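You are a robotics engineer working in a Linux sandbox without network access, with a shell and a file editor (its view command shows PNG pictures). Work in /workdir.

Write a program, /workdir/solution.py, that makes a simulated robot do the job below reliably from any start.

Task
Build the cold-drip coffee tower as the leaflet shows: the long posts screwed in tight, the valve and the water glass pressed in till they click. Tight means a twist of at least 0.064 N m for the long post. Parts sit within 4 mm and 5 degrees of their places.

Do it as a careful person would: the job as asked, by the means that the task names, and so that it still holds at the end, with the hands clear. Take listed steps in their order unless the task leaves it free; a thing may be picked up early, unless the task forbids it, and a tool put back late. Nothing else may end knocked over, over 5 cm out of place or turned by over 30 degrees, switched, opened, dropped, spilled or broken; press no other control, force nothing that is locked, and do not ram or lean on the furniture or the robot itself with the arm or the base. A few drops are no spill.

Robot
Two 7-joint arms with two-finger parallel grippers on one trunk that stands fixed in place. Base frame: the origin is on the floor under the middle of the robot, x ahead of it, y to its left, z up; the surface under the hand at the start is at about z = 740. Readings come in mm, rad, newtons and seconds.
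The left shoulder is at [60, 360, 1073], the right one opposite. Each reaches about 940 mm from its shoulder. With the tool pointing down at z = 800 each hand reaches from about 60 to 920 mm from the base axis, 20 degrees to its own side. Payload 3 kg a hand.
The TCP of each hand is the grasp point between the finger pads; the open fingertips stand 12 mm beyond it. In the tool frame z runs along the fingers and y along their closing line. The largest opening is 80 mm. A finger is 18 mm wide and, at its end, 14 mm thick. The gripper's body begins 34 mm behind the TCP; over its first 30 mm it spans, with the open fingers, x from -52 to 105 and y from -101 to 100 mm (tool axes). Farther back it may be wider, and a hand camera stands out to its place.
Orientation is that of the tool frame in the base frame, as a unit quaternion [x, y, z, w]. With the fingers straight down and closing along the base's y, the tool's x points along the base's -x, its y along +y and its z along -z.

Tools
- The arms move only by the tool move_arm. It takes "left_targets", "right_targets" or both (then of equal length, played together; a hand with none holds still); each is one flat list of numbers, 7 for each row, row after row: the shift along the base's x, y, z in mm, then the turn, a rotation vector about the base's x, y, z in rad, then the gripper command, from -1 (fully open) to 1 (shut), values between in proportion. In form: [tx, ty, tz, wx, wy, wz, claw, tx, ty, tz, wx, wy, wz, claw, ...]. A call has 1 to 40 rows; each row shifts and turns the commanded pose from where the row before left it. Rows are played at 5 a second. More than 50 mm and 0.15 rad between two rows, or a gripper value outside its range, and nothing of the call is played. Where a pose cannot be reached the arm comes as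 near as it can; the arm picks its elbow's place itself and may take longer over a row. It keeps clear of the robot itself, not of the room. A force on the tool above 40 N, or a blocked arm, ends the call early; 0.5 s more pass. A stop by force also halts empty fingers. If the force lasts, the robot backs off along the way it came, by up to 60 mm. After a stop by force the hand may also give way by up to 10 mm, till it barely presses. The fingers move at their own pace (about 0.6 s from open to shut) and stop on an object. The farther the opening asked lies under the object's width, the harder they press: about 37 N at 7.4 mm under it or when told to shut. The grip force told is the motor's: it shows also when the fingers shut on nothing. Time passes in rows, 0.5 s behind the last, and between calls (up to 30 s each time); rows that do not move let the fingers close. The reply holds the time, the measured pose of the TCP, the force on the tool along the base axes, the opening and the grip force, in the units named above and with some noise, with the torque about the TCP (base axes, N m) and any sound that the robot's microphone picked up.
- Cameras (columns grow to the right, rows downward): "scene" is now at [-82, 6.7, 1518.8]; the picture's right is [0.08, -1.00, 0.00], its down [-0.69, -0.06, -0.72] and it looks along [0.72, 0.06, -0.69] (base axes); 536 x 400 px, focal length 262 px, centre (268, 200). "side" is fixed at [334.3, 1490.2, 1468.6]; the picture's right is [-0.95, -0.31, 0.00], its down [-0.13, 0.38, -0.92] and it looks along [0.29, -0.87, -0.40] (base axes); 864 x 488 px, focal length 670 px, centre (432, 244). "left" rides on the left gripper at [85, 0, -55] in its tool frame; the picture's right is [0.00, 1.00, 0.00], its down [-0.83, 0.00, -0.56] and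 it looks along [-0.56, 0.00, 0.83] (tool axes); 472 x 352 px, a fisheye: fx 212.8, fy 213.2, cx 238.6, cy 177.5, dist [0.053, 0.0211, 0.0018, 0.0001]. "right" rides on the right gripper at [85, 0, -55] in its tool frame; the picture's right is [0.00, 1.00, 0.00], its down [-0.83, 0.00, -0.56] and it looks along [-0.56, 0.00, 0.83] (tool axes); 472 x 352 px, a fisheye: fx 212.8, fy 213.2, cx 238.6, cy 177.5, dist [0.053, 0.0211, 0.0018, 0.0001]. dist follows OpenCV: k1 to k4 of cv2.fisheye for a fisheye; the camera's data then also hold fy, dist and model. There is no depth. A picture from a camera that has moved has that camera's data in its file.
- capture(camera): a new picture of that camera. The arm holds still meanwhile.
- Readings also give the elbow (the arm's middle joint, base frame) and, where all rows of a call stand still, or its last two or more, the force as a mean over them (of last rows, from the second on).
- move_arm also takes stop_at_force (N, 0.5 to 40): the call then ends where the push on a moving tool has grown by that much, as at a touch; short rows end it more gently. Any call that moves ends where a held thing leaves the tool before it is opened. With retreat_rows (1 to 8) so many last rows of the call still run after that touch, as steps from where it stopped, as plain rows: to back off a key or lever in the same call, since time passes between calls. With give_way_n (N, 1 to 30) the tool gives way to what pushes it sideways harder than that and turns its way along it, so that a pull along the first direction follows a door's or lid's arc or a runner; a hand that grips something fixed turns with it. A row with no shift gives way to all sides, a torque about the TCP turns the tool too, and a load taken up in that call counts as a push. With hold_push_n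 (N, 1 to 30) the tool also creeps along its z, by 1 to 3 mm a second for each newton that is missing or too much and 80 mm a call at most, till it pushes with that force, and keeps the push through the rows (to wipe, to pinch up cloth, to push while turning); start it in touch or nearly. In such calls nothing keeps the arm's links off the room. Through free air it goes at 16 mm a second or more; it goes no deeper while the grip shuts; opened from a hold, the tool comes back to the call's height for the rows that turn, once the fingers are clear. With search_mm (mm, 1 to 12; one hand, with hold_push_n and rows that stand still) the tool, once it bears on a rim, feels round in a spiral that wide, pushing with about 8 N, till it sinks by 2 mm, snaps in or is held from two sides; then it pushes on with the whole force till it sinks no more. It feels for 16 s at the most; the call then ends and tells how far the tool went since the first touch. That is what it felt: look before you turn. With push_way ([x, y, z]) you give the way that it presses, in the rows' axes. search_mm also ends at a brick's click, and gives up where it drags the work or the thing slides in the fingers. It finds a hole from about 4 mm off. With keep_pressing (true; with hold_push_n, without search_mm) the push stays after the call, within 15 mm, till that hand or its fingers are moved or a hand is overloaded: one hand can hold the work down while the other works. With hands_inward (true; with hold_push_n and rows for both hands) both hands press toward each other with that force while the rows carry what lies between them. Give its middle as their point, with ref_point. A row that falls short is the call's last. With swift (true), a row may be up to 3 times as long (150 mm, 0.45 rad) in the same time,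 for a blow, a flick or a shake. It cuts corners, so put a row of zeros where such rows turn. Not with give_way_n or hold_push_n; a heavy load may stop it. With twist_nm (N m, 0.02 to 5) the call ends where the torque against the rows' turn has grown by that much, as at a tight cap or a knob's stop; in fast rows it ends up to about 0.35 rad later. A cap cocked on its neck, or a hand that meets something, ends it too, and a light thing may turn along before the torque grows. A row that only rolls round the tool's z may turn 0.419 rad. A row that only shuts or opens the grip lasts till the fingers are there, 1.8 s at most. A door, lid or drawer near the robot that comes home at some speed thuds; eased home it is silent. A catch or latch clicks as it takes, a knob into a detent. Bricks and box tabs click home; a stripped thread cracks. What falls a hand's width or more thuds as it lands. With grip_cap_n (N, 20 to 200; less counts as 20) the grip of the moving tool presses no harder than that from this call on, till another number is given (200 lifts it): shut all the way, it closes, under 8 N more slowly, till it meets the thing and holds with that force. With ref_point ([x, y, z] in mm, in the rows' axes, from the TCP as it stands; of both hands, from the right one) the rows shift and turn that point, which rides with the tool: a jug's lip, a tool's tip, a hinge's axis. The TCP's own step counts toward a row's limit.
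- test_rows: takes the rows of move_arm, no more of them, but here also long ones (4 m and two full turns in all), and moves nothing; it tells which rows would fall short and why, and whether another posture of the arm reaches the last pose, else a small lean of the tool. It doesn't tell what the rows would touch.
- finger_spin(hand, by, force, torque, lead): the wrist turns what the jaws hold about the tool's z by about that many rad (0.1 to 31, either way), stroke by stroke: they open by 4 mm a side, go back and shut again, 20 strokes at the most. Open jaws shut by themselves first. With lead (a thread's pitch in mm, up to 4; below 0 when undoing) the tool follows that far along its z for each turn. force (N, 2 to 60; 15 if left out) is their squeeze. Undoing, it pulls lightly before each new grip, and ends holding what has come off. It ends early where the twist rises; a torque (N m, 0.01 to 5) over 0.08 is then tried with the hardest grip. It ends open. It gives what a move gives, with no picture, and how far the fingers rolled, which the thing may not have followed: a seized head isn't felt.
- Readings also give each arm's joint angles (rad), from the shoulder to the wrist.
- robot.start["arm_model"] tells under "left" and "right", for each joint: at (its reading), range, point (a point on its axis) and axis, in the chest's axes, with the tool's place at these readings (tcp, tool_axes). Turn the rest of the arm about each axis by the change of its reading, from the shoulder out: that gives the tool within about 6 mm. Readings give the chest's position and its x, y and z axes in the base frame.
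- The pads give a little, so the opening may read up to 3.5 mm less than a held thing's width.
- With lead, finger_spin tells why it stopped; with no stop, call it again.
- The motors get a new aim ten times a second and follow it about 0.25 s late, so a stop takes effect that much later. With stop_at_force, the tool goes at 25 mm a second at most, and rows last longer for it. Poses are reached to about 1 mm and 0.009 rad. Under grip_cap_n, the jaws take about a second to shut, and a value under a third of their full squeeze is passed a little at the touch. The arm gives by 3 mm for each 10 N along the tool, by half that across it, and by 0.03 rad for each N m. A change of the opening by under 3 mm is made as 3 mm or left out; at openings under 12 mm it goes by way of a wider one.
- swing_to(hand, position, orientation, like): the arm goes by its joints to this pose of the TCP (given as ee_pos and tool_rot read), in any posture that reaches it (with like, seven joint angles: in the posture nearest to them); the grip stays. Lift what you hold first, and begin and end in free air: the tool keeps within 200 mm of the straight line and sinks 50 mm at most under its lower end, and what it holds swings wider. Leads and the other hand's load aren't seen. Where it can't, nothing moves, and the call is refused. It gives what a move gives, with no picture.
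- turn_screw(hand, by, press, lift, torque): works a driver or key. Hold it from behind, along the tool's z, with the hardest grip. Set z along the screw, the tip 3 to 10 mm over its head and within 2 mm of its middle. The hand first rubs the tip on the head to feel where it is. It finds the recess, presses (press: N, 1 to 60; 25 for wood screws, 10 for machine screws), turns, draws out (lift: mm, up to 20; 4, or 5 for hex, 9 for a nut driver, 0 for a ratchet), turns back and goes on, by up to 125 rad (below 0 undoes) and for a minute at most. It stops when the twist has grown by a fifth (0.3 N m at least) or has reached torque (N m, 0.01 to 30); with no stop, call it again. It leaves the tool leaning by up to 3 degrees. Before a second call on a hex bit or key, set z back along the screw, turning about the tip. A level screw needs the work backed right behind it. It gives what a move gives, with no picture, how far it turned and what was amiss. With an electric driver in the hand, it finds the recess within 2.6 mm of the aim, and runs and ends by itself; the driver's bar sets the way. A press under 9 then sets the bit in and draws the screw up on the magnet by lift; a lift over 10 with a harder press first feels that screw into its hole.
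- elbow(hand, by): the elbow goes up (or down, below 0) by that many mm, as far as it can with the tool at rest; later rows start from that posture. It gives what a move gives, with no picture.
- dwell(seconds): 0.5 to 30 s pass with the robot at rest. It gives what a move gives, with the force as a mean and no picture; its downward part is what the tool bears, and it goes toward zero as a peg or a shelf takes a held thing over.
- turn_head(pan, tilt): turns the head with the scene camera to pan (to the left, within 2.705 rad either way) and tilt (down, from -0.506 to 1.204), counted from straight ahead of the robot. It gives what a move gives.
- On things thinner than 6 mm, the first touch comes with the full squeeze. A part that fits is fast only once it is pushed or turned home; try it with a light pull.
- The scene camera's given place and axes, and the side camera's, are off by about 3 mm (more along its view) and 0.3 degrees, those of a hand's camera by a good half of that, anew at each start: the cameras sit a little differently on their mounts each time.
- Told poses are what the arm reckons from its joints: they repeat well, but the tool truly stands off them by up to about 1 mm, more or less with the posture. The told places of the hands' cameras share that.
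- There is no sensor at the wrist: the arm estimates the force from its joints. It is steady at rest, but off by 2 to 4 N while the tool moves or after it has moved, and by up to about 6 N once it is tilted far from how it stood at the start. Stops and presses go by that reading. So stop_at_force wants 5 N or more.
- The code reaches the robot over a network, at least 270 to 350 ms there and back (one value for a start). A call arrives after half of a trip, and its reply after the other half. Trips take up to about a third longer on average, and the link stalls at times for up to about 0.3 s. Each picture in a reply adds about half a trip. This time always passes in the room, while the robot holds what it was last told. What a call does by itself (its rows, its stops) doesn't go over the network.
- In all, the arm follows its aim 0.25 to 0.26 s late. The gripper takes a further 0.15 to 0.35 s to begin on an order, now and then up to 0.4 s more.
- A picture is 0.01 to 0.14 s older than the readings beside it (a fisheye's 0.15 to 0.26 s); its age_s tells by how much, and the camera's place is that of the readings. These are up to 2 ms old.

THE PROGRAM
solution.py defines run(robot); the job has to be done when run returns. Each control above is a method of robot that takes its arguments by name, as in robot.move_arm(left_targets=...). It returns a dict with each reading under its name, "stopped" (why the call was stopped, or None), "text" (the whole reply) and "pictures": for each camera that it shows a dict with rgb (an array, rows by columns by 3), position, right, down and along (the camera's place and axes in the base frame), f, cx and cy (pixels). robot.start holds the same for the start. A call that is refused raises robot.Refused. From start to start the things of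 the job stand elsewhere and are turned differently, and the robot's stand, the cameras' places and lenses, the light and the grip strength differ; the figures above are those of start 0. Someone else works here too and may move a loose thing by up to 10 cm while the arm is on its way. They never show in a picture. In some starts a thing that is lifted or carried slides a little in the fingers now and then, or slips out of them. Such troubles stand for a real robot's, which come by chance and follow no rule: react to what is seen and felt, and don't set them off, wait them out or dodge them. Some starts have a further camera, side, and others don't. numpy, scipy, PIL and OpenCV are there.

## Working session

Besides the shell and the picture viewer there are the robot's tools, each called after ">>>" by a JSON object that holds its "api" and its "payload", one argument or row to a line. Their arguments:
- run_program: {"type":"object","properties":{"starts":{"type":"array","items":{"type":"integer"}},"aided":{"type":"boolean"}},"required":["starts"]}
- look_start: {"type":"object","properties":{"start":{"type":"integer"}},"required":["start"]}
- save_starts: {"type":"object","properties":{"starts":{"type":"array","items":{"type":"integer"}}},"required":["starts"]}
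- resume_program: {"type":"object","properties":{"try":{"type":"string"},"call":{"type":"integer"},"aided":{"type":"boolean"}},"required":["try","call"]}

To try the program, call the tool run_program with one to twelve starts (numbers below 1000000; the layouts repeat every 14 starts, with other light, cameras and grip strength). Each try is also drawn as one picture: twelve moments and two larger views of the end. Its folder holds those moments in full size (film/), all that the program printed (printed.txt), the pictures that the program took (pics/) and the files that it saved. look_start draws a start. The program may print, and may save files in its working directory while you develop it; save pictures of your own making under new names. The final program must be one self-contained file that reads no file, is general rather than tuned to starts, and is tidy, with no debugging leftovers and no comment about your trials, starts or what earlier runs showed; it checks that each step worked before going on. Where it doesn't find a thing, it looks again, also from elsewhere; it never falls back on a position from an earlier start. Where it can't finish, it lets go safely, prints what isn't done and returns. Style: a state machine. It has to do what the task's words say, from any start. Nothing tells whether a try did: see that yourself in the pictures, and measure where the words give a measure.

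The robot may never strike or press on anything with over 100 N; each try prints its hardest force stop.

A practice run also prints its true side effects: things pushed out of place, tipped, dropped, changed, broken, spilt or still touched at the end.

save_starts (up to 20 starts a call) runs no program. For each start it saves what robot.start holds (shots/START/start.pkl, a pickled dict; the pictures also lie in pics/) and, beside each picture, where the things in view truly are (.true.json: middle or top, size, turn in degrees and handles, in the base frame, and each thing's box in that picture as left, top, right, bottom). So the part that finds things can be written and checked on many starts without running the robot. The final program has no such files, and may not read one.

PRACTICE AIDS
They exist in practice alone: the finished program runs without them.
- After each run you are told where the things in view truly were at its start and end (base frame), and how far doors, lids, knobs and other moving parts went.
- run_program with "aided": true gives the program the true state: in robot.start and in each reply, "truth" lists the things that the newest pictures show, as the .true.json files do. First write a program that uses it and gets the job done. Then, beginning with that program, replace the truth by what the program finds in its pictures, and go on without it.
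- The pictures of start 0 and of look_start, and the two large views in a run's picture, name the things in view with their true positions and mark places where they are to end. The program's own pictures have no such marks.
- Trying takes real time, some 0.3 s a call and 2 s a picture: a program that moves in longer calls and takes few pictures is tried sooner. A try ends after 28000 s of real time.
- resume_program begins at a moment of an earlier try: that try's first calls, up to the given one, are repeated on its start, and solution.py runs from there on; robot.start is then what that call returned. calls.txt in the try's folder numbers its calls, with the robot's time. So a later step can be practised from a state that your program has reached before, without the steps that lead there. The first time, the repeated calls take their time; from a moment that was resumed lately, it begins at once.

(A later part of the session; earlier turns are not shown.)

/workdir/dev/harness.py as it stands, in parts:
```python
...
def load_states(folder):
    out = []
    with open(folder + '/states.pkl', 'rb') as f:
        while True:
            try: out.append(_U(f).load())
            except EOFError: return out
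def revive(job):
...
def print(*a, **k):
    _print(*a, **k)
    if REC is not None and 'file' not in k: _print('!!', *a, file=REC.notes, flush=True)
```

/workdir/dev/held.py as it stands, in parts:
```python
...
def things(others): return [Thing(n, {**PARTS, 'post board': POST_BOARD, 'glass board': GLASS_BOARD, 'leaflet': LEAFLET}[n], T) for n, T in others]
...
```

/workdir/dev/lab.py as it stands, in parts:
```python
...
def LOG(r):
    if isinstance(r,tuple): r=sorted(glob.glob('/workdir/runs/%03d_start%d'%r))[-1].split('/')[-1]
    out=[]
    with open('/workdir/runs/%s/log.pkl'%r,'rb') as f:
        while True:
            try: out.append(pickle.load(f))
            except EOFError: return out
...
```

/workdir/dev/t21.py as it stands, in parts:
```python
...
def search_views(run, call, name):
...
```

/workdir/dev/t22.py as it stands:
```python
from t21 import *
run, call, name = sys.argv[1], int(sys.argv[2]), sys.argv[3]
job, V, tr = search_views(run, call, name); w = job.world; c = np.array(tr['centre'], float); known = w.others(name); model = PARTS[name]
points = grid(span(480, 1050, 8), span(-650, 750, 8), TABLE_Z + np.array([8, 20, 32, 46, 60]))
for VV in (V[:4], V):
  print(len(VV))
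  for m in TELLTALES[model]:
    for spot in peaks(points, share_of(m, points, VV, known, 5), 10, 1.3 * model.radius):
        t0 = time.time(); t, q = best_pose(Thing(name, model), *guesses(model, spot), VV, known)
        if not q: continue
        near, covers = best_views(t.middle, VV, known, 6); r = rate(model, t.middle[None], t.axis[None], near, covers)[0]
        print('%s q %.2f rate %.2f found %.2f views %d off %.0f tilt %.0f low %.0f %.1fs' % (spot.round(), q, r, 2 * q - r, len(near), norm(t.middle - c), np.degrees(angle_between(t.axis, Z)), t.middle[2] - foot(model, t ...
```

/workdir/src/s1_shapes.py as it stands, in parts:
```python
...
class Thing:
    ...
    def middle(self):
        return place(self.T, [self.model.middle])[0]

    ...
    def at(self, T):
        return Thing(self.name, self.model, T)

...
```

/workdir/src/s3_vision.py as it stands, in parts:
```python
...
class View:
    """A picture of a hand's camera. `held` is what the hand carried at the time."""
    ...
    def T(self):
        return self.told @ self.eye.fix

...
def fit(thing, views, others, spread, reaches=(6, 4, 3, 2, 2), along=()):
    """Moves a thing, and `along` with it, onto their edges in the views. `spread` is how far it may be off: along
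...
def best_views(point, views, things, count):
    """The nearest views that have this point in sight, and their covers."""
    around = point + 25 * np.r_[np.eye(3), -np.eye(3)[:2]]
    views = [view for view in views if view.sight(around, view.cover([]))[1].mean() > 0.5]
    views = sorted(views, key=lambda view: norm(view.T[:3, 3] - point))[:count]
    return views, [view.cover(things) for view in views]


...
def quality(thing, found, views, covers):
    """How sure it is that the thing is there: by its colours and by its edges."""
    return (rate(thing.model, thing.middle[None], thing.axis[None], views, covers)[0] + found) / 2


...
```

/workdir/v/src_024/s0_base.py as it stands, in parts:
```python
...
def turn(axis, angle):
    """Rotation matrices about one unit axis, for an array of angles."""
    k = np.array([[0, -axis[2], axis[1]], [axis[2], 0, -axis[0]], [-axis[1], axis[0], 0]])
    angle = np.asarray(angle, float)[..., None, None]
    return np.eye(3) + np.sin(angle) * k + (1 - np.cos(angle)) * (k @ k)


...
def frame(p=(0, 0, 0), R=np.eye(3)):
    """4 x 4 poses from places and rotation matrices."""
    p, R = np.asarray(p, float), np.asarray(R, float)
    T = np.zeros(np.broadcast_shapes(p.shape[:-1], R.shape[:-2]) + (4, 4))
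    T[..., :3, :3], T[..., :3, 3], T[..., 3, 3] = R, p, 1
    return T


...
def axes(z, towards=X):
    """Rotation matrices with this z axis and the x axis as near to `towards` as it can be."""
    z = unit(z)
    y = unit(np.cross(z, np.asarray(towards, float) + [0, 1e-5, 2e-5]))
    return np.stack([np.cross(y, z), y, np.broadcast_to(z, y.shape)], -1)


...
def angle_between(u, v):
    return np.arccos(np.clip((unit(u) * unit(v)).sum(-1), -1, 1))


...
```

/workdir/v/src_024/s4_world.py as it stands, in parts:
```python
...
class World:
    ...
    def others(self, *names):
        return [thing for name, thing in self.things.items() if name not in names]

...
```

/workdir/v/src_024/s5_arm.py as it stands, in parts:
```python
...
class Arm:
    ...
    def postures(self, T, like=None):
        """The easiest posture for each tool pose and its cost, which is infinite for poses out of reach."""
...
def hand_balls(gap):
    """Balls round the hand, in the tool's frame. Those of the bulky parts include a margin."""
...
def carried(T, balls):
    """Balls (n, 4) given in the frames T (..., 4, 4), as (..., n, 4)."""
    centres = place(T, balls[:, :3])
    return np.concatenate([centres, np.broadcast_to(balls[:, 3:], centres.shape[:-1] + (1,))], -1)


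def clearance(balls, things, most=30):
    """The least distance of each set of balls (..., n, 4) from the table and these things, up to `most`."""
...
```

>>> {"api": "run_program", "payload": {
  "starts": [100,101,102,103],
  "aided": true
}}

```text
start 100: the program ran to its end; ended at 1121 s after 494 calls; force stops 0; side effects: none; picture: runs/024_start100/film.png
truly, at the start (base frame, mm): tower base middle [777.0, 51.0, 749.0], turned -70.0 degrees; cup shelf middle [850.0, 377.0, 773.0], turned -88.0 degrees; top shelf middle [871.0, -324.0, 774.0], turned -85.0 degrees; short post middle [802.0, 237.0, 795.0], turned -88.0 degrees; short post middle [857.0, 239.0, 795.0], turned -88.0 degrees; short post middle [912.0, 240.0, 795.0], turned -88.0 degrees; coffee flask middle [722.0, -136.0, 782.0], turned 94.0 degrees; grounds cup middle [625.0, -263.0, 767.0], turned 101.0 degrees; drip screen middle [738.0, -436.0, 764.0], turned -19.0 degrees; walnut lid middle [745.0, 204.0, 764.0], turned 99.0 degrees; long post middle [729.0, 430.0, 819.0], turned -88.0 degrees; long post middle [730.0, 370.0, 819.0], turned -88.0 degrees; long post middle [732.0, 310.0, 819.0], turned -88.0 degrees; drip valve middle [899.0, -224.0, 762.0], turned -110.0 degrees; water glass middle [792.0, -117.0, 771.0], turned 66.0 degrees; glassware board middle [812.0, -282.0, 769.0], turned -85.0 degrees
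truly, at the end (base frame, mm): tower base middle [745.0, 70.0, 749.0], turned -68.0 degrees; cup shelf middle [745.0, 71.0, 881.0], turned -68.0 degrees; top shelf middle [871.0, -324.0, 774.0], turned -85.0 degrees; short post middle [802.0, 237.0, 795.0], turned -88.0 degrees; short post middle [857.0, 239.0, 795.0], turned -88.0 degrees; short post middle [912.0, 240.0, 795.0], turned -88.0 degrees; coffee flask middle [745.0, 69.0, 787.0], turned 109.0 degrees; grounds cup middle [745.0, 72.0, 867.0], turned 76.0 degrees; drip screen middle [785.0, -69.0, 767.0], turned -70.0 degrees; walnut lid middle [745.0, 204.0, 764.0], turned 99.0 degrees; long post middle [736.0, 8.0, 815.0], turned -74.0 degrees; long post middle [696.0, 108.0, 815.0], turned -123.0 degrees; long post middle [802.0, 93.0, 815.0], turned -137.0 degrees; drip valve middle [899.0, -224.0, 762.0], turned -110.0 degrees; water glass middle [793.0, -87.0, 768.0], turned 23.0 degrees
flask: it has slipped out
long post 1: it has slipped out
grounds cup: it has slipped out
drip screen: it has slipped out
drip screen: it is nowhere to be seen
drip screen: it is nowhere to be seen
drip screen: it is nowhere to be seen
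Not done: drip screen, short post 1, short post 2, short post 3, top shelf, valve, water glass, lid

start 101: the program ran to its end; ended at 1496 s after 623 calls; force stops 0; side effects: none; picture: runs/024_start101/film.png
truly, at the start (base frame, mm): tower base middle [735.0, 122.0, 749.0], turned -102.0 degrees; cup shelf middle [812.0, 469.0, 773.0], turned -93.0 degrees; top shelf middle [802.0, -226.0, 774.0], turned -92.0 degrees; short post middle [754.0, 333.0, 795.0], turned -93.0 degrees; short post middle [809.0, 330.0, 795.0], turned -93.0 degrees; short post middle [863.0, 328.0, 795.0], turned -93.0 degrees; coffee flask middle [599.0, -23.0, 782.0], turned 166.0 degrees; grounds cup middle [620.0, -234.0, 783.0], turned 85.0 degrees; drip screen middle [661.0, -365.0, 757.0], turned 74.0 degrees; walnut lid middle [889.0, 264.0, 760.0], turned -26.0 degrees; long post middle [694.0, 530.0, 819.0], turned -93.0 degrees; long post middle [692.0, 470.0, 819.0], turned -93.0 degrees; long post middle [689.0, 411.0, 819.0], turned -93.0 degrees; drip valve middle [577.0, 120.0, 752.0], turned -148.0 degrees; water glass middle [810.0, -47.0, 779.0], turned -75.0 degrees; glassware board middle [748.0, -177.0, 769.0], turned -92.0 degrees
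truly, at the end (base frame, mm): tower base middle [734.0, 121.0, 749.0], turned -103.0 degrees; cup shelf middle [734.0, 121.0, 881.0], turned -103.0 degrees; top shelf middle [734.0, 120.0, 962.0], turned -102.0 degrees; short post middle [673.0, 134.0, 919.0], turned -112.0 degrees; short post middle [752.0, 61.0, 919.0], turned -92.0 degrees; short post middle [776.0, 166.0, 919.0], turned -121.0 degrees; coffee flask middle [733.0, 121.0, 787.0], turned -158.0 degrees; grounds cup middle [734.0, 120.0, 867.0], turned -149.0 degrees; drip screen middle [734.0, 120.0, 901.0], turned 67.0 degrees; walnut lid middle [889.0, 264.0, 760.0], turned -26.0 degrees; long post middle [794.0, 107.0, 815.0], turned -96.0 degrees; long post middle [692.0, 75.0, 815.0], turned -125.0 degrees; long post middle [716.0, 180.0, 815.0], turned -76.0 degrees; drip valve middle [734.0, 120.0, 962.0], turned 41.0 degrees; water glass middle [918.0, -57.0, 771.0], turned 130.0 degrees; post board middle [770.0, 422.0, 754.0], turned -93.0 degrees
flask: it has slipped out
long post 1: it has slipped out
grounds cup: it has slipped out
grounds cup: stopped in row 4 (right hand): the held thing left the tool; the commanded pose is now the measured one
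grounds cup: the right hand met something
drip screen: it has slipped out
valve: it has slipped out
water glass: it has slipped out
water glass: no hand can get at it
water glass: no hand can get at it
water glass: no hand can get at it
Not done: water glass, lid

start 102: the program ran to its end; ended at 1217 s after 549 calls; force stops 0; side effects: none; picture: runs/024_start102/film.png
truly, at the start (base frame, mm): tower base middle [728.0, 60.0, 749.0], turned -72.0 degrees; cup shelf middle [795.0, 406.0, 773.0], turned -105.0 degrees; top shelf middle [777.0, -297.0, 774.0], turned -94.0 degrees; short post middle [708.0, 286.0, 795.0], turned -105.0 degrees; short post middle [761.0, 272.0, 795.0], turned -105.0 degrees; short post middle [814.0, 257.0, 795.0], turned -105.0 degrees; coffee flask middle [604.0, -113.0, 786.0], turned 139.0 degrees; grounds cup middle [636.0, -235.0, 785.0], turned -94.0 degrees; drip screen middle [560.0, -306.0, 761.0], turned -23.0 degrees; walnut lid middle [756.0, 210.0, 760.0], turned -10.0 degrees; long post middle [694.0, 492.0, 819.0], turned -105.0 degrees; long post middle [678.0, 435.0, 819.0], turned -105.0 degrees; long post middle [662.0, 377.0, 819.0], turned -105.0 degrees; drip valve middle [559.0, 29.0, 752.0], turned 146.0 degrees; water glass middle [906.0, -176.0, 769.0], turned -87.0 degrees; post board middle [743.0, 370.0, 754.0], turned -105.0 degrees
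truly, at the end (base frame, mm): tower base middle [725.0, 60.0, 749.0], turned -73.0 degrees; cup shelf middle [725.0, 60.0, 881.0], turned 168.0 degrees; top shelf middle [725.0, 60.0, 962.0], turned -72.0 degrees; short post middle [738.0, 121.0, 919.0], turned -115.0 degrees; short post middle [666.0, 41.0, 919.0], turned -139.0 degrees; short post middle [771.0, 18.0, 919.0], turned -128.0 degrees; coffee flask middle [725.0, 60.0, 787.0], turned -132.0 degrees; grounds cup middle [724.0, 60.0, 867.0], turned -13.0 degrees; drip screen middle [725.0, 60.0, 901.0], turned -59.0 degrees; walnut lid middle [756.0, 210.0, 760.0], turned -10.0 degrees; long post middle [712.0, -1.0, 815.0], turned -135.0 degrees; long post middle [680.0, 102.0, 815.0], turned -106.0 degrees; long post middle [785.0, 78.0, 815.0], turned -147.0 degrees; drip valve middle [726.0, 59.0, 962.0], turned 121.0 degrees; water glass middle [1035.0, -243.0, 770.0], turned 152.0 degrees; post board middle [744.0, 370.0, 754.0], turned -105.0 degrees
flask: it has slipped out
short post 1: it has slipped out
top shelf: it has slipped out
water glass: it has slipped out
water glass: no hand can get at it
water glass: no hand can get at it
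water glass: no hand can get at it
Not done: water glass, lid

start 103: the program ran to its end; ended at 1875 s after 582 calls; force stops 0; side effects: none; picture: runs/024_start103/film.png
truly, at the start (base frame, mm): tower base middle [706.0, 3.0, 749.0], turned -67.0 degrees; cup shelf middle [800.0, 376.0, 773.0], turned -89.0 degrees; top shelf middle [805.0, -372.0, 774.0], turned -110.0 degrees; short post middle [750.0, 237.0, 795.0], turned -89.0 degrees; short post middle [805.0, 238.0, 795.0], turned -89.0 degrees; short post middle [860.0, 239.0, 795.0], turned -89.0 degrees; coffee flask middle [697.0, -160.0, 786.0], turned -97.0 degrees; grounds cup middle [687.0, -273.0, 785.0], turned -110.0 degrees; drip screen middle [643.0, -333.0, 767.0], turned -74.0 degrees; walnut lid middle [602.0, 164.0, 754.0], turned -115.0 degrees; long post middle [679.0, 431.0, 819.0], turned -89.0 degrees; long post middle [680.0, 371.0, 819.0], turned -89.0 degrees; long post middle [681.0, 311.0, 819.0], turned -89.0 degrees; drip valve middle [828.0, -235.0, 762.0], turned 56.0 degrees; water glass middle [897.0, -151.0, 771.0], turned -32.0 degrees; glassware board middle [770.0, -308.0, 769.0], turned -110.0 degrees
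truly, at the end (base frame, mm): tower base middle [706.0, 3.0, 749.0], turned -67.0 degrees; cup shelf middle [800.0, 377.0, 773.0], turned -90.0 degrees; top shelf middle [805.0, -372.0, 774.0], turned -110.0 degrees; short post middle [750.0, 237.0, 795.0], turned -89.0 degrees; short post middle [805.0, 238.0, 795.0], turned -89.0 degrees; short post middle [860.0, 239.0, 795.0], turned -89.0 degrees; coffee flask middle [706.0, 3.0, 787.0], turned -74.0 degrees; grounds cup middle [687.0, -273.0, 785.0], turned -110.0 degrees; drip screen middle [643.0, -333.0, 767.0], turned -74.0 degrees; walnut lid middle [602.0, 164.0, 754.0], turned -115.0 degrees; long post middle [679.0, 431.0, 819.0], turned -89.0 degrees; long post middle [680.0, 371.0, 819.0], turned -89.0 degrees; long post middle [761.0, 28.0, 813.0], turned 165.0 degrees; drip valve middle [828.0, -235.0, 762.0], turned 56.0 degrees; water glass middle [897.0, -151.0, 771.0], turned -32.0 degrees
flask: it is no longer there
flask: it has slipped out
long post 1: it has slipped out
long post 1: it does not get tight
long post 1: it does not get tight
long post 1: it does not get tight
long post 1: it does not get tight
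long post 1: it does not get tight
long post 1: it does not get tight
long post 1: it does not get tight
long post 1: it does not get tight
long post 1: it does not get tight
Not done: long post 1, long post 2, long post 3, cup shelf, grounds cup, drip screen, short post 1, short post 2, short post 3, top shelf, valve, water glass, lid
```

```bash
cd /workdir; for s in 100 101 102 103; do echo "== $s"; grep -n 'DROP\|!!\|found \[\|aside\|TRUTH' runs/024_start$s/notes.txt | cut -c1-170 | head -48; done
```

```text
== 100
2:     TRUTH short post 3 [-3.8 1.5 -0.6] 0
17:     DROP flask [680.46 -141.78 857.14] 16.22
18:!! flask: it has slipped out
22:     found [[(0.65, 'flask', [681, -142, 783])]]
23:     TRUTH flask [-1.6 -0.4 -1.1] 18 base [-0.6 0.1 -0. ] 0
44:     TRUTH flask [-0.7 -1.8 -0.2] 0 base [-0.7 -0.8 -0. ] 0
55:     DROP long post 1 [730.77 256.82 874.9 ] 0.67
56:!! long post 1: it has slipped out
60:     found [[(0.66, 'long post 1', [729, 259, 823])]]
61:     TRUTH long post 1 [-0.4 -0.6 -4.9] 0 base [-0.7 -0.8 -0. ] 0
90:     TRUTH long post 1 [-0.8 -2.  0.1] 0 base [-0.7 -1. -0. ] 0
118:     TRUTH long post 2 [-0.7 -0.3 0.1] 0 base [-0.7 -0.3 -0. ] 0
144:     TRUTH long post 3 [-1.4 -1.  0.1] 0 base [-0.9 -0.4 -0. ] 0
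164:     TRUTH cup shelf [-1.8 0.5 0.6] 0 base [-1.8 0.5 -0. ] 0
177:     DROP grounds cup [672.96 -203.91 822.54] 64.39
178:!! grounds cup: it has slipped out
182:     found [[(0.69, 'grounds cup', [684, -201, 778]), (0.69, 'grounds cup', [684, -201, 778])]]
183:     TRUTH grounds cup [-1.7 -0.1 -1.1] 45 base [-1.8 0.5 -0. ] 0
206:     TRUTH grounds cup [0.2 2.8 -0.6] 0 base [0.2 0.8 -0. ] 0
216:     DROP drip screen [785.35 -79.56 907.29] 10.32
217:!! drip screen: it has slipped out
221:!! drip screen: it is nowhere to be seen
225:!! drip screen: it is nowhere to be seen
229:!! drip screen: it is nowhere to be seen
234:!! Not done: drip screen, short post 1, short post 2, short post 3, top shelf, valve, water glass, lid
== 101
14:     DROP flask [654.6 -13.61 820.02] 11.72
15:!! flask: it has slipped out
19:     found [[(0.66, 'flask', [662, -12, 782])]]
20:     TRUTH flask [0.6 0.6 -0.8] 12 base [0.3 1.1 -0.1] 0
41:     TRUTH flask [-0.7 0.8 -0.2] 0 base [0.3 0.8 -0. ] 0
52:     DROP long post 1 [708.4 333.33 857.65] 0.53
53:!! long post 1: it has slipped out
57:     found [[(0.68, 'long post 1', [708, 333, 822])]]
58:     TRUTH long post 1 [0.3 0.5 -4.4] 0 base [0.3 0.8 -0. ] 0
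85:     TRUTH long post 1 [-0.4 -0.1 0.1] 0 base [0.8 -0.1 -0. ] 0
110:     TRUTH long post 2 [0. 1. 0.1] 0 base [0.8 0.6 -0. ] 0
138:     TRUTH long post 3 [0.6 1.2 0.1] 0 base [0.9 1. -0. ] 0
158:     TRUTH cup shelf [0.4 0. 0.6] 0 base [0.4 1. -0. ] 0
168:     DROP grounds cup [744.01 -78.83 901.73] 8.22
169:!! grounds cup: it has slipped out
173:     found [[(0.68, 'grounds cup', [740, 8, 768])]]
174:     TRUTH grounds cup [-0.1 0.2 -0.7] 80 base [0.4 1. -0. ] 0
186:!! grounds cup: stopped in row 4 (right hand): the held thing left the tool; the commanded pose is now the measured one
197:!! grounds cup: the right hand met something
209:     found [[(0.66, 'grounds cup', [650, -71, 778])]]
210:     TRUTH grounds cup [0.4 -0. -0.9] 80 base [0.4 1. -0. ] 0
224:     found [[(0.63, 'grounds cup', [647, -95, 778])]]
225:     TRUTH grounds cup [0.4 0.3 -1. ] 80 base [0.4 1. -0. ] 0
246:     TRUTH grounds cup [-0.1 -0.2 -0.6] 0 base [-0.1 1.8 -0. ] 0
256:     DROP drip screen [729.5 -9. 905.1] 0.28
258:!! drip screen: it has slipped out
262:     found [[(0.69, 'drip screen', [731, -14, 758])]]
263:     TRUTH drip screen [0.4 -0.2 -0.7] 0 base [-0.1 1.8 -0. ] 0
292:     TRUTH drip screen [0.4 -0.1 0.6] 0 base [0.4 0.9 -0. ] 0
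312:     TRUTH short post 1 [-0. -0.5 -0.5] 0 base [0.7 1.1 -0. ] 0
332:     TRUTH short post 2 [0.7 0.3 -0.5] 0 base [0.6 2. -0. ] 0
352:     TRUTH short post 3 [-0.3 0.6 -0.5] 0 base [0.8 1.2 -0. ] 0
372:     TRUTH top shelf [0.9 -0.6 -0.2] 0 base [0.9 0.4 -0. ] 0
384:     DROP valve [579.62 337.46 796.46] 74.40
385:!! valve: it has slipped out
389:     found [[(0.61, 'valve', [618, 509, 750])]]
390:     TRUTH valve [-0.6 -0.2 2. ] 75 base [0.9 0.4 -0. ] 0
412:     TRUTH valve [-0.2 2.5 -0.3] 0 base [-0.2 3.5 -0. ] 0
423:!! water glass: it has slipped out
427:     found [[(0.66, 'water glass', [918, -57, 770])]]
428:     TRUTH water glass [-0.3 0.1 0.7] 43 base [-0.2 3.5 -0. ] 0
432:!! water glass: no hand can get at it
436:     found [[(0.72, 'water glass', [918, -56, 772])]]
437:     TRUTH water glass [0.2 -0.6 -0.8] 43 base [-0.2 3.5 -0. ] 0
441:!! water glass: no hand can get at it
445:     found [[(0.71, 'water glass', [918, -57, 772])]]
446:     TRUTH water glass [0.5 -0.4 -0.8] 43 base [-0.2 3.5 -0. ] 0
450:!! water glass: no hand can get at it
== 102
14:     DROP flask [692.01  0.57 821.16] 0.15
15:!! flask: it has slipped out
19:     found [[(0.76, 'flask', [626, -46, 770]), (0.76, 'flask', [626, -46, 770])]]
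20:     TRUTH flask [0.3 -0.1 -0.7] 90 base [-0. -0.7 -0. ] 0
44:     TRUTH flask [-0.3 -0.1 -0.2] 0 base [-0.3 -0.1 -0. ] 0
72:     TRUTH long post 1 [0.6 -0.6 0.1] 0 base [0.7 -0.6 -0. ] 0
99:     TRUTH long post 2 [1.3 -0.8 0.1] 0 base [1.2 -0.4 -0. ] 0
128:     TRUTH long post 3 [0.9 -0.6 0.1] 0 base [0.1 -0. -0. ] 0
148:     TRUTH cup shelf [-0.3 -0.6 0.6] 0 base [-0.3 -0.6 -0. ] 0
169:     TRUTH grounds cup [-1.2 0.6 -0.6] 0 base [-0.2 0.6 -0. ] 0
192:     TRUTH drip screen [-0.2 0.1 0.6] 0 base [-0.2 0.1 -0. ] 0
202:     DROP short post 1 [709.93 288.78 880.48] 0.27
203:!! short post 1: it has slipped out
207:     found [[(0.7, 'short post 1', [708, 287, 796])]]
208:     TRUTH short post 1 [-0.1 -0.2 -0.8] 0 base [-0.2 0.1 -0. ] 0
229:     TRUTH short post 1 [-1. -0.2 -0.5] 0 base [-0.4 -0.7 -0. ] 0
249:     TRUTH short post 2 [-0.2 -1.3 -0.5] 0 base [0.5 -0.6 -0. ] 0
269:     TRUTH short post 3 [-0.1 -0.4 -0.5] 0 base [-0.3 -0.1 -0. ] 0
279:     DROP top shelf [812.71 -96.13 983.76] 0.46
281:!! top shelf: it has slipped out
285:     found [[(0.66, 'top shelf', [813, -91, 764]), (0.66, 'top shelf', [813, -90, 764])]]
286:     TRUTH top shelf [0.1 0.6 -0.3] 10 base [-0.3 -0.1 -0. ] 0
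307:     TRUTH top shelf [-1.3 0.1 -0.2] 0 base [-0.3 0.1 -0. ] 0
320:     found [[(0.73, 'valve', [630, 298, 761])]]
321:     TRUTH valve [0.8 -0.4 -0.5] 76 base [-0.3 0.1 -0. ] 0
342:     TRUTH valve [2.1 -2.4 -0.3] 1 base [1.1 -1.4 -0. ] 0
353:     DROP water glass [893.26 -187.12 800.41] 81.47
354:!! water glass: it has slipped out
358:     found [[(0.67, 'water glass', [1034, -243, 773])]]
359:     TRUTH water glass [0.8 0.4 -2.6] 92 base [1.1 -1.4 -0. ] 0
363:!! water glass: no hand can get at it
367:     found [[(0.7, 'water glass', [1035, -243, 772])]]
368:     TRUTH water glass [-0.2 0.3 -1.7] 92 base [1.1 -1.4 -0. ] 0
372:!! water glass: no hand can get at it
376:     found [[(0.69, 'water glass', [1035, -243, 772])]]
377:     TRUTH water glass [0.3 0.3 -1.9] 92 base [1.1 -1.4 -0. ] 0
381:!! water glass: no hand can get at it
386:!! Not done: water glass, lid
== 103
11:!! flask: it is no longer there
15:     found [[(0.64, 'flask', [748, -209, 787])]]
16:     TRUTH flask [-0.9 -0.4 -0.9] 0 base [0.1 0.2 -0.1] 0
27:     DROP flask [745.24 -173.19 844.56] 0.26
28:!! flask: it has slipped out
32:     found [[(0.58, 'flask', [741, -177, 787])]]
33:     TRUTH flask [-0.3 -0.1 -1.2] 0 base [0.1 0.2 -0.1] 0
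57:     TRUTH flask [0.6 -0.8 -0.2] 0 base [-0.4 0.2 -0. ] 0
67:     DROP long post 1 [681.82 271.3 857.7 ] 0.35
68:!! long post 1: it has slipped out
72:     found [[(0.7, 'long post 1', [741, 304, 775]), (0.69, 'long post 1', [743, 306, 776])]]
73:     TRUTH long post 1 [1.8 0.8 -0.3] 72 base [-0.4 0.2 -0. ] 0
115:!! long post 1: it does not get tight
132:!! long post 1: it does not get tight
149:!! long post 1: it does not get tight
166:!! long post 1: it does not get tight
183:!! long post 1: it does not get tight
200:!! long post 1: it does not get tight
217:!! long post 1: it does not get tight
234:!! long post 1: it does not get tight
251:!! long post 1: it does not get tight
256:!! Not done: long post 1, long post 2, long post 3, cup shelf, grounds cup, drip screen, short post 1, short post 2, short post 3, top shelf, valve, water glass, lid
```

```bash
cd /workdir; sed -n 207,236p runs/024_start100/notes.txt | cut -c1-200; echo; sed -n 413,432p runs/024_start101/notes.txt | cut -c1-200; echo;  sed -n 343,363p runs/024_start102/notes.txt | cut -c1-200; echo; sed -n 66,116p runs/024_start103/notes.txt | cut -c1-200
```

```text
353 787s == choose grounds cup
     plan drip screen r c1.3 tilt9 phi-15 h32 seat
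353 787s == grasp drip screen
     follow 0.69 [-0.04 0.18 0.65] 0.09
     follow 0.70 [0.29 0.05 0.66] 0.40
     gap -1.30 [-0.3 -0.17 -0.18]
362 809s == lift drip screen
364 811s == carry drip screen
     setting r c0.8 tilt16 phi-16 h32
     DROP drip screen [785.35 -79.56 907.29] 10.32
!! drip screen: it has slipped out
368 820s == recover drip screen
368 820s == choose drip screen
368 820s == search drip screen
!! drip screen: it is nowhere to be seen
411 907s == recover drip screen
411 907s == choose drip screen
411 907s == search drip screen
!! drip screen: it is nowhere to be seen
452 1002s == recover drip screen
452 1002s == choose drip screen
452 1002s == search drip screen
!! drip screen: it is nowhere to be seen
493 1107s == recover drip screen
493 1107s == choose drip screen
493 1107s == finish drip screen
494 1121s == report drip screen
!! Not done: drip screen, short post 1, short post 2, short post 3, top shelf, valve, water glass, lid

584 1394s == choose valve
     plan water glass r c2.1 tilt30 phi-60 h72 seat
584 1394s == grasp water glass
     follow 0.70 [0.38 -2.77 0.22] 0.65
     follow 0.74 [-0.03 0.05 -0.11] 0.07
     gap -0.60 [-0.12 -0.47 -0.17]
594 1421s == lift water glass
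596 1422s == carry water glass
     setting r c1.8 tilt60 phi-60 h71
     [597] move_arm: stopped in row 5 (right hand): the held thing left the tool; the commanded pose is now the measured one
!! water glass: it has slipped out
598 1432s == recover water glass
598 1432s == choose water glass
598 1432s == search water glass
     found [[(0.66, 'water glass', [918, -57, 770])]]
     TRUTH water glass [-0.3 0.1 0.7] 43 base [-0.2 3.5 -0. ] 0
606 1444s == found water glass
606 1444s == choose water glass
     plan water glass NONE seat
!! water glass: no hand can get at it

508 1127s == choose valve
     plan water glass r c8.4 tilt27 phi-90 h2 [690.94 -315.05 779. ]
508 1127s == grasp water glass
     follow 0.72 [-4.31 0.14 0.88] 0.54
     follow 0.72 [-0.22 -0.36 0.27] 0.22
     gap -0.30 [-0.64 0.5 -0.84]
518 1161s == lift water glass
     load [-0.04 0.01 0.01] 0.02 gap 10.90 WRONG [-0.5 1.6 -2.5] tilt -0 yaw 0.0
520 1162s == carry water glass
     setting r c0.9 tilt3 phi-90 h3
     DROP water glass [893.26 -187.12 800.41] 81.47
!! water glass: it has slipped out
524 1170s == recover water glass
524 1170s == choose water glass
524 1170s == search water glass
     found [[(0.67, 'water glass', [1034, -243, 773])]]
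     TRUTH water glass [0.8 0.4 -2.6] 92 base [1.1 -1.4 -0. ] 0
532 1181s == found water glass
532 1181s == choose water glass
     plan water glass NONE seat
!! water glass: no hand can get at it

     setting l c0.3 tilt0 phi-0 h106
     DROP long post 1 [681.82 271.3 857.7 ] 0.35
!! long post 1: it has slipped out
114 232s == recover long post 1
114 232s == choose long post 1
114 232s == search long post 1
     found [[(0.7, 'long post 1', [741, 304, 775]), (0.69, 'long post 1', [743, 306, 776])]]
     TRUTH long post 1 [1.8 0.8 -0.3] 72 base [-0.4 0.2 -0. ] 0
122 244s == found long post 1
122 244s == choose long post 1
     plan long post 1 l c6.3 tilt47 phi-60 h107 seat
122 244s == grasp long post 1
     follow 0.67 [-0.93 -0.23 -0.02] 0.83
      followed WRONG [2.7 1.1 -0.3] tilt -36 yaw 0.0
     follow 0.70 [0.06 -0.22 -0.47] 1.12
      followed WRONG [2.7 1.3 0.2] tilt -37 yaw 0.0
     gap -0.60 [0.65 -0.25 0.93]
131 266s == lift long post 1
     load [0.  0.44 0.22] 0.14 gap 13.80 WRONG [2.5 2. -0.2] tilt -37 yaw 0.0
133 268s == carry long post 1
     setting l c2.1 tilt60 phi-60 h106
134 278s == insert long post 1
     load [-1.51 0.12 0.68] 0.94 gap 14.00 WRONG [-0.5 -0.9 -4.5] tilt 176 yaw 0.0
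     tower 0.72 0 [-0.18 -0.38 1.3 ] [0.24 0.06 -0.82] 
     supports [-0.36 0.28 0. ] 0.04
     load [-0.11 -0.07 0.5 ] 0.40 gap 14.00 WRONG [-0.4 -0.5 -4.2] tilt 178 yaw 0.0
     tower 0.72 0 [0.1 0.16 1.41] [0.37 -0.02 0.75] 
     supports [-0.43 0.2  0. ] -0.05
     [140] move_arm: stopped in row 6 (left hand): the force on the tool changed by as much as was asked; the commanded pose now li
     peck [0. 0.] 0.00 -> [-0.05 0.06 12.8 ] True
     load [-0.21 -0.15 0.4 ] 0.37 gap 14.00 WRONG [-0.2 -0.7 -4.8] tilt 178 yaw 0.0
     [144] move_arm: stopped in row 14 (left hand): the force on the tool changed by as much as was asked; the commanded pose now l
     peck [-0.71 -0.08] 0.00 -> [-0.32 0.22 0.36] True
144 294s == press long post 1
144 294s == reach_post long post 1
     tower 0.72 0 [-0.45 -0.24 0.53] [0.12 0.41 0.22] 
149 308s == screw long post 1
     stroke 1.46 [-0.06  0.27 115.6 ]
179 372s == tighten long post 1
     spin 4.00 25.40 2 [-0.06  0.67 115.5 ]
     spin 4.00 29.40 2 [0.8  1.1 115. ]
     spin 4.00 33.39 2 [-0.9  0.2 116.2]
     spin 4.00 37.39 2 [-1.2 -0.7 116.1]
     spin 4.00 41.39 2 [-0.3 -1. 116.6]
     spin 4.00 45.39 2 [0.1  0.1 116.2]
     spin 4.00 49.38 2 [-1.1  0.2 115.7]
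     spin 4.00 53.38 2 [1.2  0.5 115.9]
     spin 4.00 57.38 2 [-0.4  0.3 115.8]
     spin 4.00 61.37 2 [-0.2 -0.7 115.7]
!! long post 1: it does not get tight
219 527s == recover long post 1
```

```bash
cd /workdir; cat dev/render.py | head -70; ./py - <<'EOF'
from render import *
st = load_states('/workdir/runs/024_start101'); job = revive([s for s in st if s[0] == 606 and s[1] == 'choose'][0][2]); w = job.world
h = job.hands[0]; a = h.arm
print(norm(a.elbow - a.shoulder), norm(a.wrist - a.elbow), norm(a.tool[:3, 3] - a.wrist))
for z in (760, 790):
  for tilt in (0, 15, 30, 45, 60, 70, 80):
    R = axes(np.array([math.sin(math.radians(tilt)), 0, -math.cos(math.radians(tilt))]), -X)
    d = np.arange(600, 1200, 5); T = frame(np.c_[60 + d, np.full(len(d), -360), np.full(len(d), z)], R); q, c = a.postures(T)
    print(z, tilt, d[c < np.inf].max(), d[c < 3].max() if (c < 3).any() else None, clearance(carried(T[:1], hand_balls(30)), []).round())
g = w['water glass']; print(g.middle, g.axis, [(n, t.middle.round()) for n, t in w.things.items() if norm(t.middle - g.middle) < 300])
log = LOG('024_start101')
for i in (596, 597, 598):
    n, k, r = log[i]; print(i, n, r.get('right_ee_pos'))
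    if n == 'move_arm': print(np.cumsum(np.array(k['right_targets']).reshape(-1, 7)[:, :3], 0).round() + log[i - 1][2]['right_ee_pos'])
st = load_states('/workdir/runs/024_start102'); job = revive([s for s in st if s[0] == 532 and s[1] == 'choose'][0][2]); w = job.world
g = w['water glass']; print(g.middle, g.axis, w['leaflet'].T)
EOF
```

```text
from lab import *
def material_at(thing,P):
    Pl=(P-thing.T[:3,3])@thing.T[:3,:3]
    r=[s.probe(Pl-at) for s,at in thing.model.pieces]
    d=np.array([x[0] for x in r]); m=np.array([x[1] for x in r])
    d=np.abs(d); 
    for k,(s,at) in enumerate(thing.model.pieces):
        if k and isinstance(s,Round) and s.a[:,1].max()==0: d[k]-=0.7
    return m[d.argmin(0),np.arange(len(P))]
def labels(view,things):
    depth=view.eye.hand_depth(view.gap).copy(); lab=np.where(depth<FAR,-2,-1); who=np.full(len(lab),-1)
    T=view.T
    for k,t in enumerate(things):
        i,d,_=view.trace(t); near=d<depth[i]; i,d=i[near],d[near]
        depth[i]=d; who[i]=k; lab[i]=material_at(t,T[:3,3]+view.eye.rays[i]@T[:3,:3].T*(d[:,None]-0.6))
    return lab.reshape(view.eye.shape),who.reshape(view.eye.shape),depth.reshape(view.eye.shape)
def overlay(view,things,zoom=2,others=None,gain=1.25,box=None):
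    im=cv2.resize(np.clip(view.rgb*gain,0,255).astype(np.uint8),None,fx=zoom,fy=zoom,interpolation=cv2.INTER_CUBIC)
    for t in things:
        if t.T is None: continue
        cover=view.cover([o for o in (others if others is not None else things) if o.name!=t.name and o.T is not None and o.model not in (TABLE,)])
        eye=(inv(t.T)@view.T)[:3,3]
        P=place(t.T,t.model.edges(eye,max(1.5,3*norm(eye-t.model.middle)/213))[0]); uv,d=view.project(P)
        ok=cover[0][view.pixel(uv,2)]>d-4
        for u,v in ((uv[ok]+.5)*zoom-.5): cv2.circle(im,(int(round(u)),int(round(v))),0 if zoom<3 else 1,(0,255,255),-1)
    return im
def crop(view,thing,things,size=300,zoom=4):
    uv,d=view.project(thing.middle); r=max(18,int(thing.model.radius/d*213*1.35))
    zoom=max(1,round(size/(2*r)))
    im=overlay(view,[thing],zoom,things); im=np.pad(im,((2000,2000),(2000,2000),(0,0)))
    u,v=np.clip((uv*zoom).astype(int),-1000,1000+472*zoom-1500 if False else 472*zoom+500)+2000; r*=zoom
    return cv2.resize(im[v-r:v+r,u-r:u+r],(size,size),interpolation=cv2.INTER_AREA)
def views_of(P,gap=80):
    eyes={}; V=[]
    for p in P:
        if p['cam'] not in('left','right'): continue
        e=eyes.setdefault(p['cam'],None) or Eye(p); eyes[p['cam']]=e
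        v=View(p,e,p.get('gap',p['read'].get(p['cam']+'_finger_gap',gap))); v.hand=p['cam']; v.truth=p.get('truth'); v.tag=p.get('tag'); V.append(v)
    return V,eyes
def from_truth(t,az=0.0):
    m=MODELS[t['name']]; tilt=np.radians(t['tilt'])
    if t['tilt']==0: R=turn(Z,np.radians(t['yaw']+{'top shelf':150}.get(t['name'],90)))
    else: R=turn(Z,az)@turn(Y,tilt)
    return Thing(t['name']+str(t['centre'][:2]) if 'post' in t['name'] else t['name'],m,frame(np.array(t['centre'])-R@m.middle,R))
def fixtures(things):
    T={t.name:t for t in things}; out=[]
    for n,m,k in (('cup shelf',POST_BOARD,0),('top shelf',GLASS_BOARD,-60)):
        s=T[n]; R=s.T[:3,:3]@turn(Z,np.radians(k)); out.append(Thing(n+' board',m,frame(s.T[:3,3]-R@SHELF_SEATS[s.model],R)))
    return out

TN={'base':'tower base','flask':'coffee flask','valve':'drip valve','lid':'walnut lid'}
def compare(w,tt,quiet=False):
    out=[]
    for n,m in PARTS.items():
        if n not in w.things: out.append(n+' MISSING'); continue
        x=w[n]; c=[t for t in tt if t['name']==TN.get(n,n.rstrip(' 123'))]
        if not c: continue
        t=min(c,key=lambda t:norm(x.middle-t['centre'])); e=x.middle-t['centre']; dt=np.degrees(angle_between(x.axis,Z))-t['tilt']
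        if norm(e)>quiet or abs(dt)>max(3,quiet): out.append('%s %s %+.0f'%(n,np.round(e,1),dt))
    return out
def survey(s):
    """16-view survey of layout s"""
    log=LOG((12 if s==0 else 14 if s==13 else 13,14+s)); V,eyes=log_views(log)
    for e in eyes.values(): balance([v for v in V if v.eye is e])
    return V,eyes,log[0][2]
class FakeRobot:
    def __init__(s,start): s.start=start
    Refused=KeyError
    def dwell(s,**k): return dict(s.start,stopped=None,text='')
    def capture(s,**k): return s.start
326.62326922618354 392.824248233227 224.9218753256339
760 0 795 795 [8.]
760 15 845 840 [6.]
760 30 875 875 [1.]
760 45 890 885 [-29.]
760 60 880 875 [-58.]
760 70 855 None [-75.]
760 80 870 660 [-90.]
790 0 800 800 [30.]
790 15 850 845 [30.]
790 30 880 880 [30.]
790 45 900 895 [1.]
790 60 895 890 [-28.]
790 70 875 870 [-45.]
790 80 885 620 [-60.]
[918.35 -57.06 770.31] [ 0.55 -0.44  0.71] [('base', array([734., 118., 749.])), ('glass board', array([ 748., -177.,  769.])), ('flask', array([734., 118., 787.])), ('long post 2', array([692.,  72., 815.])), ('long post 3', array([795., 103., 815.])), ('cup shelf', array([734., 118., 880.])), ('grounds cup', array([734., 118., 868.])), ('drip screen', array([734., 118., 900.])), ('short post 2', array([752.,  58., 920.])), ('water glass', array([918., -57., 770.]))]
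596 capture None
597 move_arm [810.9, -92.4, 833.8]Traceback (most recent call last):
  File "<stdin>", line 14, in <module>
KeyError: 'right_ee_pos'
```

```bash
cd /workdir; ./py t20.py 024_start100 368 'drip screen'; ./py t22.py 024_start100 368 'drip screen' | head -6; ./py t20.py 024_start100 368 'drip screen' >/dev/null
```

```text
20 truth [785. -69. 767.] 29 doubted [] hand [786.8 -81.7 926.5]
peaks [[1002, 390, 800], [979, 366, 800], [1034, 382, 786], [1050, 334, 760], [1010, 430, 786], [1010, 350, 772], [1050, 414, 760], [1018, 278, 786], [1042, 302, 772], [757, -66, 772]] 0.6813395430095016 at truth 0.4553006825956506
0.3990105970097998 [801.31 -84.83 768.55] [-0.95 -0.15 -0.28] True []
0.3562308222053577 [797.35 -69.89 767.37] [-0.9  -0.36 -0.26] True []
0.3901625977870977 [801.16 -79.08 766.68] [-0.92 -0.3  -0.24] True []
4
[ 733. -386.  800.] q 0.19 rate 0.23 found 0.16 views 2 off 318 tilt 109 low 804 0.5s False False
[ 789. -306.  772.] q 0.31 rate 0.32 found 0.31 views 2 off 228 tilt 92 low 742 0.6s True False
[ 725. -418.  800.] q 0.21 rate 0.28 found 0.14 views 2 off 343 tilt 86 low 785 0.2s False False
[757. -66. 772.] q 0.31 rate 0.20 found 0.42 views 4 off 11 tilt 105 low 750 1.2s True False
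[ 694. -426.  800.] q 0.21 rate 0.26 found 0.16 views 2 off 371 tilt 92 low 775 0.2s False False
```

View /workdir/v/a.png

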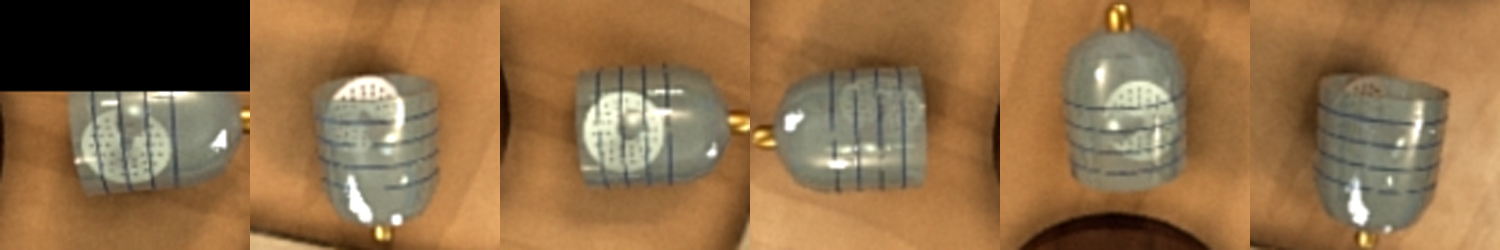

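```bash
cd /workdir; cat > dev/t24.py <<'EOF'
from t21 import *
def flip(t):
    a = t.model.pieces[0][0].a
    return t.at(t.T @ frame((a[3, 1] + a[4, 1]) * Z, turn(X, np.pi)))
def test(t, V, known, tag):
    near, covers = best_views(t.middle, V, known, 6); out = []
    for u in (t, flip(t)):
        u, f = fit(u, near, known, (1.5, 1.5, 1.5, .03, .03, .03)); out.append((f, quality(u, f, near, covers)))
    print(tag, len(near), 'tilt %.0f' % np.degrees(angle_between(t.axis, Z)), 'found %.2f vs %.2f  q %.2f vs %.2f' % (out[0][0], out[1][0], out[0][1], out[1][1]))
def grasp_views(run, call):
    log = LOG(run); st = load_states('/workdir/runs/' + run); job = revive([s for s in st if s[0] == call and s[1] == 'grasp'][0][2])
    end = [s[0] for s in st if s[0] > call][0]; V = []; gap = {h.side: h.gap for h in job.hands}; eyes = {h.side: h.eye for h in job.hands}
    for i in range(call + 1, end + 1):
        n, k, r = log[i]
        for h in gap: gap[h] = r.get(h + '_finger_gap', gap[h])
        if n == 'capture': V.append(View(r['pictures'][k['camera']], eyes[k['camera']], gap[k['camera']]))
    return job, V
if __name__ == '__main__':
    job, V, tr = search_views('024_start103', 114, 'long post 1'); known = job.world.others('long post 1')
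    job, G = grasp_views('024_start103', 122); t = job.world['long post 1']
    test(t, V, known, 'search'); test(t, G[:1], known, 'g1'); test(t, G[:2], known, 'g2')
    for run in sys.argv[1:]:
        for c, s, j in load_states('/workdir/runs/' + run):
            if s == 'grasp' and 'post' in j.name:
                job, G = grasp_views(run, c); test(job.world[job.name], G[:2], job.world.others(job.name), run + ' ' + job.name)
EOF
./py t24.py 024_start101 024_start102 022_start29
```

```text
search 4 tilt 107 found 0.69 vs 0.77  q 0.70 vs 0.75
g1 1 tilt 107 found 0.69 vs 0.70  q 0.67 vs 0.69
g2 2 tilt 107 found 0.72 vs 0.72  q 0.70 vs 0.70
024_start101 long post 1 2 tilt 0 found 0.81 vs 0.67  q 0.76 vs 0.64
024_start101 long post 1 2 tilt 0 found 0.81 vs 0.69  q 0.75 vs 0.65
024_start101 long post 2 2 tilt 0 found 0.82 vs 0.64  q 0.77 vs 0.61
024_start101 long post 3 2 tilt 0 found 0.82 vs 0.67  q 0.77 vs 0.65
024_start101 short post 1 2 tilt 1 found 0.64 vs 0.53  q 0.65 vs 0.62
024_start101 short post 2 2 tilt 0 found 0.77 vs 0.64  q 0.72 vs 0.65
024_start101 short post 3 2 tilt 1 found 0.76 vs 0.70  q 0.70 vs 0.68
024_start102 long post 1 2 tilt 0 found 0.78 vs 0.66  q 0.75 vs 0.65
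024_start102 long post 2 2 tilt 0 found 0.85 vs 0.66  q 0.81 vs 0.66
024_start102 long post 3 2 tilt 0 found 0.81 vs 0.65  q 0.75 vs 0.64
024_start102 short post 1 2 tilt 0 found 0.77 vs 0.65  q 0.73 vs 0.73
024_start102 short post 1 2 tilt 0 found 0.78 vs 0.64  q 0.72 vs 0.65
024_start102 short post 2 2 tilt 0 found 0.78 vs 0.65  q 0.71 vs 0.67
024_start102 short post 3 2 tilt 0 found 0.70 vs 0.59  q 0.63 vs 0.56
022_start29 long post 1 2 tilt 0 found 0.85 vs 0.65  q 0.79 vs 0.63
022_start29 long post 2 2 tilt 0 found 0.78 vs 0.65  q 0.76 vs 0.66
022_start29 long post 3 2 tilt 1 found 0.81 vs 0.65  q 0.74 vs 0.63
022_start29 short post 1 2 tilt 1 found 0.80 vs 0.70  q 0.75 vs 0.69
022_start29 short post 1 2 tilt 92 found 0.76 vs 0.61  q 0.73 vs 0.57
022_start29 short post 2 2 tilt 0 found 0.79 vs 0.68  q 0.74 vs 0.68
022_start29 short post 3 2 tilt 1 found 0.81 vs 0.70  q 0.75 vs 0.69
```

```bash
cd /workdir; cat > dev/t25.py <<'EOF'
from t24 import *
for run in sys.argv[1:]:
    log = LOG(run); S = load_states('/workdir/runs/' + run); out = []
    for k, (c, s, j) in enumerate(S):
        if s == 'carry' and 'post' in j.name and log[c][0] == 'capture':
            j = revive(j); h = j.hand; v = View(log[c][2]['pictures'][h.side], h.eye, h.gap); t = h.held; known = j.world.others()
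            a, b = [fit(u, [v], known, (1, .5, 1, .005, .012, .01))[1] for u in (t, flip(t))]
            out.append('%s%s %.2f/%.2f' % (j.name[0], j.name[-1], a, b))
    print(run, *out, sep='  ')
EOF
./py t25.py 024_start103 024_start100 024_start101 024_start102 022_start29 022_start32 023_start31 023_start33 023_start34 023_start36
```

```text
024_start103  l1 0.79/0.70  l1 0.65/0.81
024_start100  l1 0.74/0.65  l1 0.80/0.69  l2 0.80/0.68  l3 0.80/0.69
024_start101  l1 0.79/0.70  l1 0.82/0.71  l2 0.78/0.71  l3 0.82/0.69  s1 0.73/0.43  s2 0.77/0.51  s3 0.70/0.47
024_start102  l1 0.74/0.65  l2 0.81/0.72  l3 0.76/0.69  s1 0.80/0.50  s1 0.80/0.50  s2 0.80/0.50  s3 0.79/0.50
022_start29  l1 0.78/0.72  l2 0.80/0.69  l3 0.79/0.71  s1 0.76/0.49  s1 0.68/0.41  s2 0.78/0.49  s3 0.76/0.49
022_start32  l1 0.78/0.74  l2 0.78/0.71  l3 0.61/0.67  l3 0.59/0.53  l3 0.59/0.50  l3 0.75/0.76  s1 0.82/0.52  s2 0.78/0.53  s3 0.69/0.53
023_start31  l1 0.79/0.69  l2 0.64/0.59  l3 0.68/0.64  s1 0.74/0.49  s2 0.78/0.53  s3 0.74/0.50
023_start33  l1 0.75/0.72  l2 0.80/0.69  l3 0.83/0.72  s1 0.83/0.51  s2 0.82/0.52  s3 0.72/0.56
023_start34  l1 0.74/0.67  l2 0.78/0.67  l3 0.80/0.71  s1 0.81/0.52  s2 0.83/0.50  s3 0.72/0.50
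023_start36  l1 0.70/0.62  l2 0.75/0.71  l3 0.80/0.75  s1 0.78/0.50  s2 0.78/0.49  s3 0.76/0.53
```

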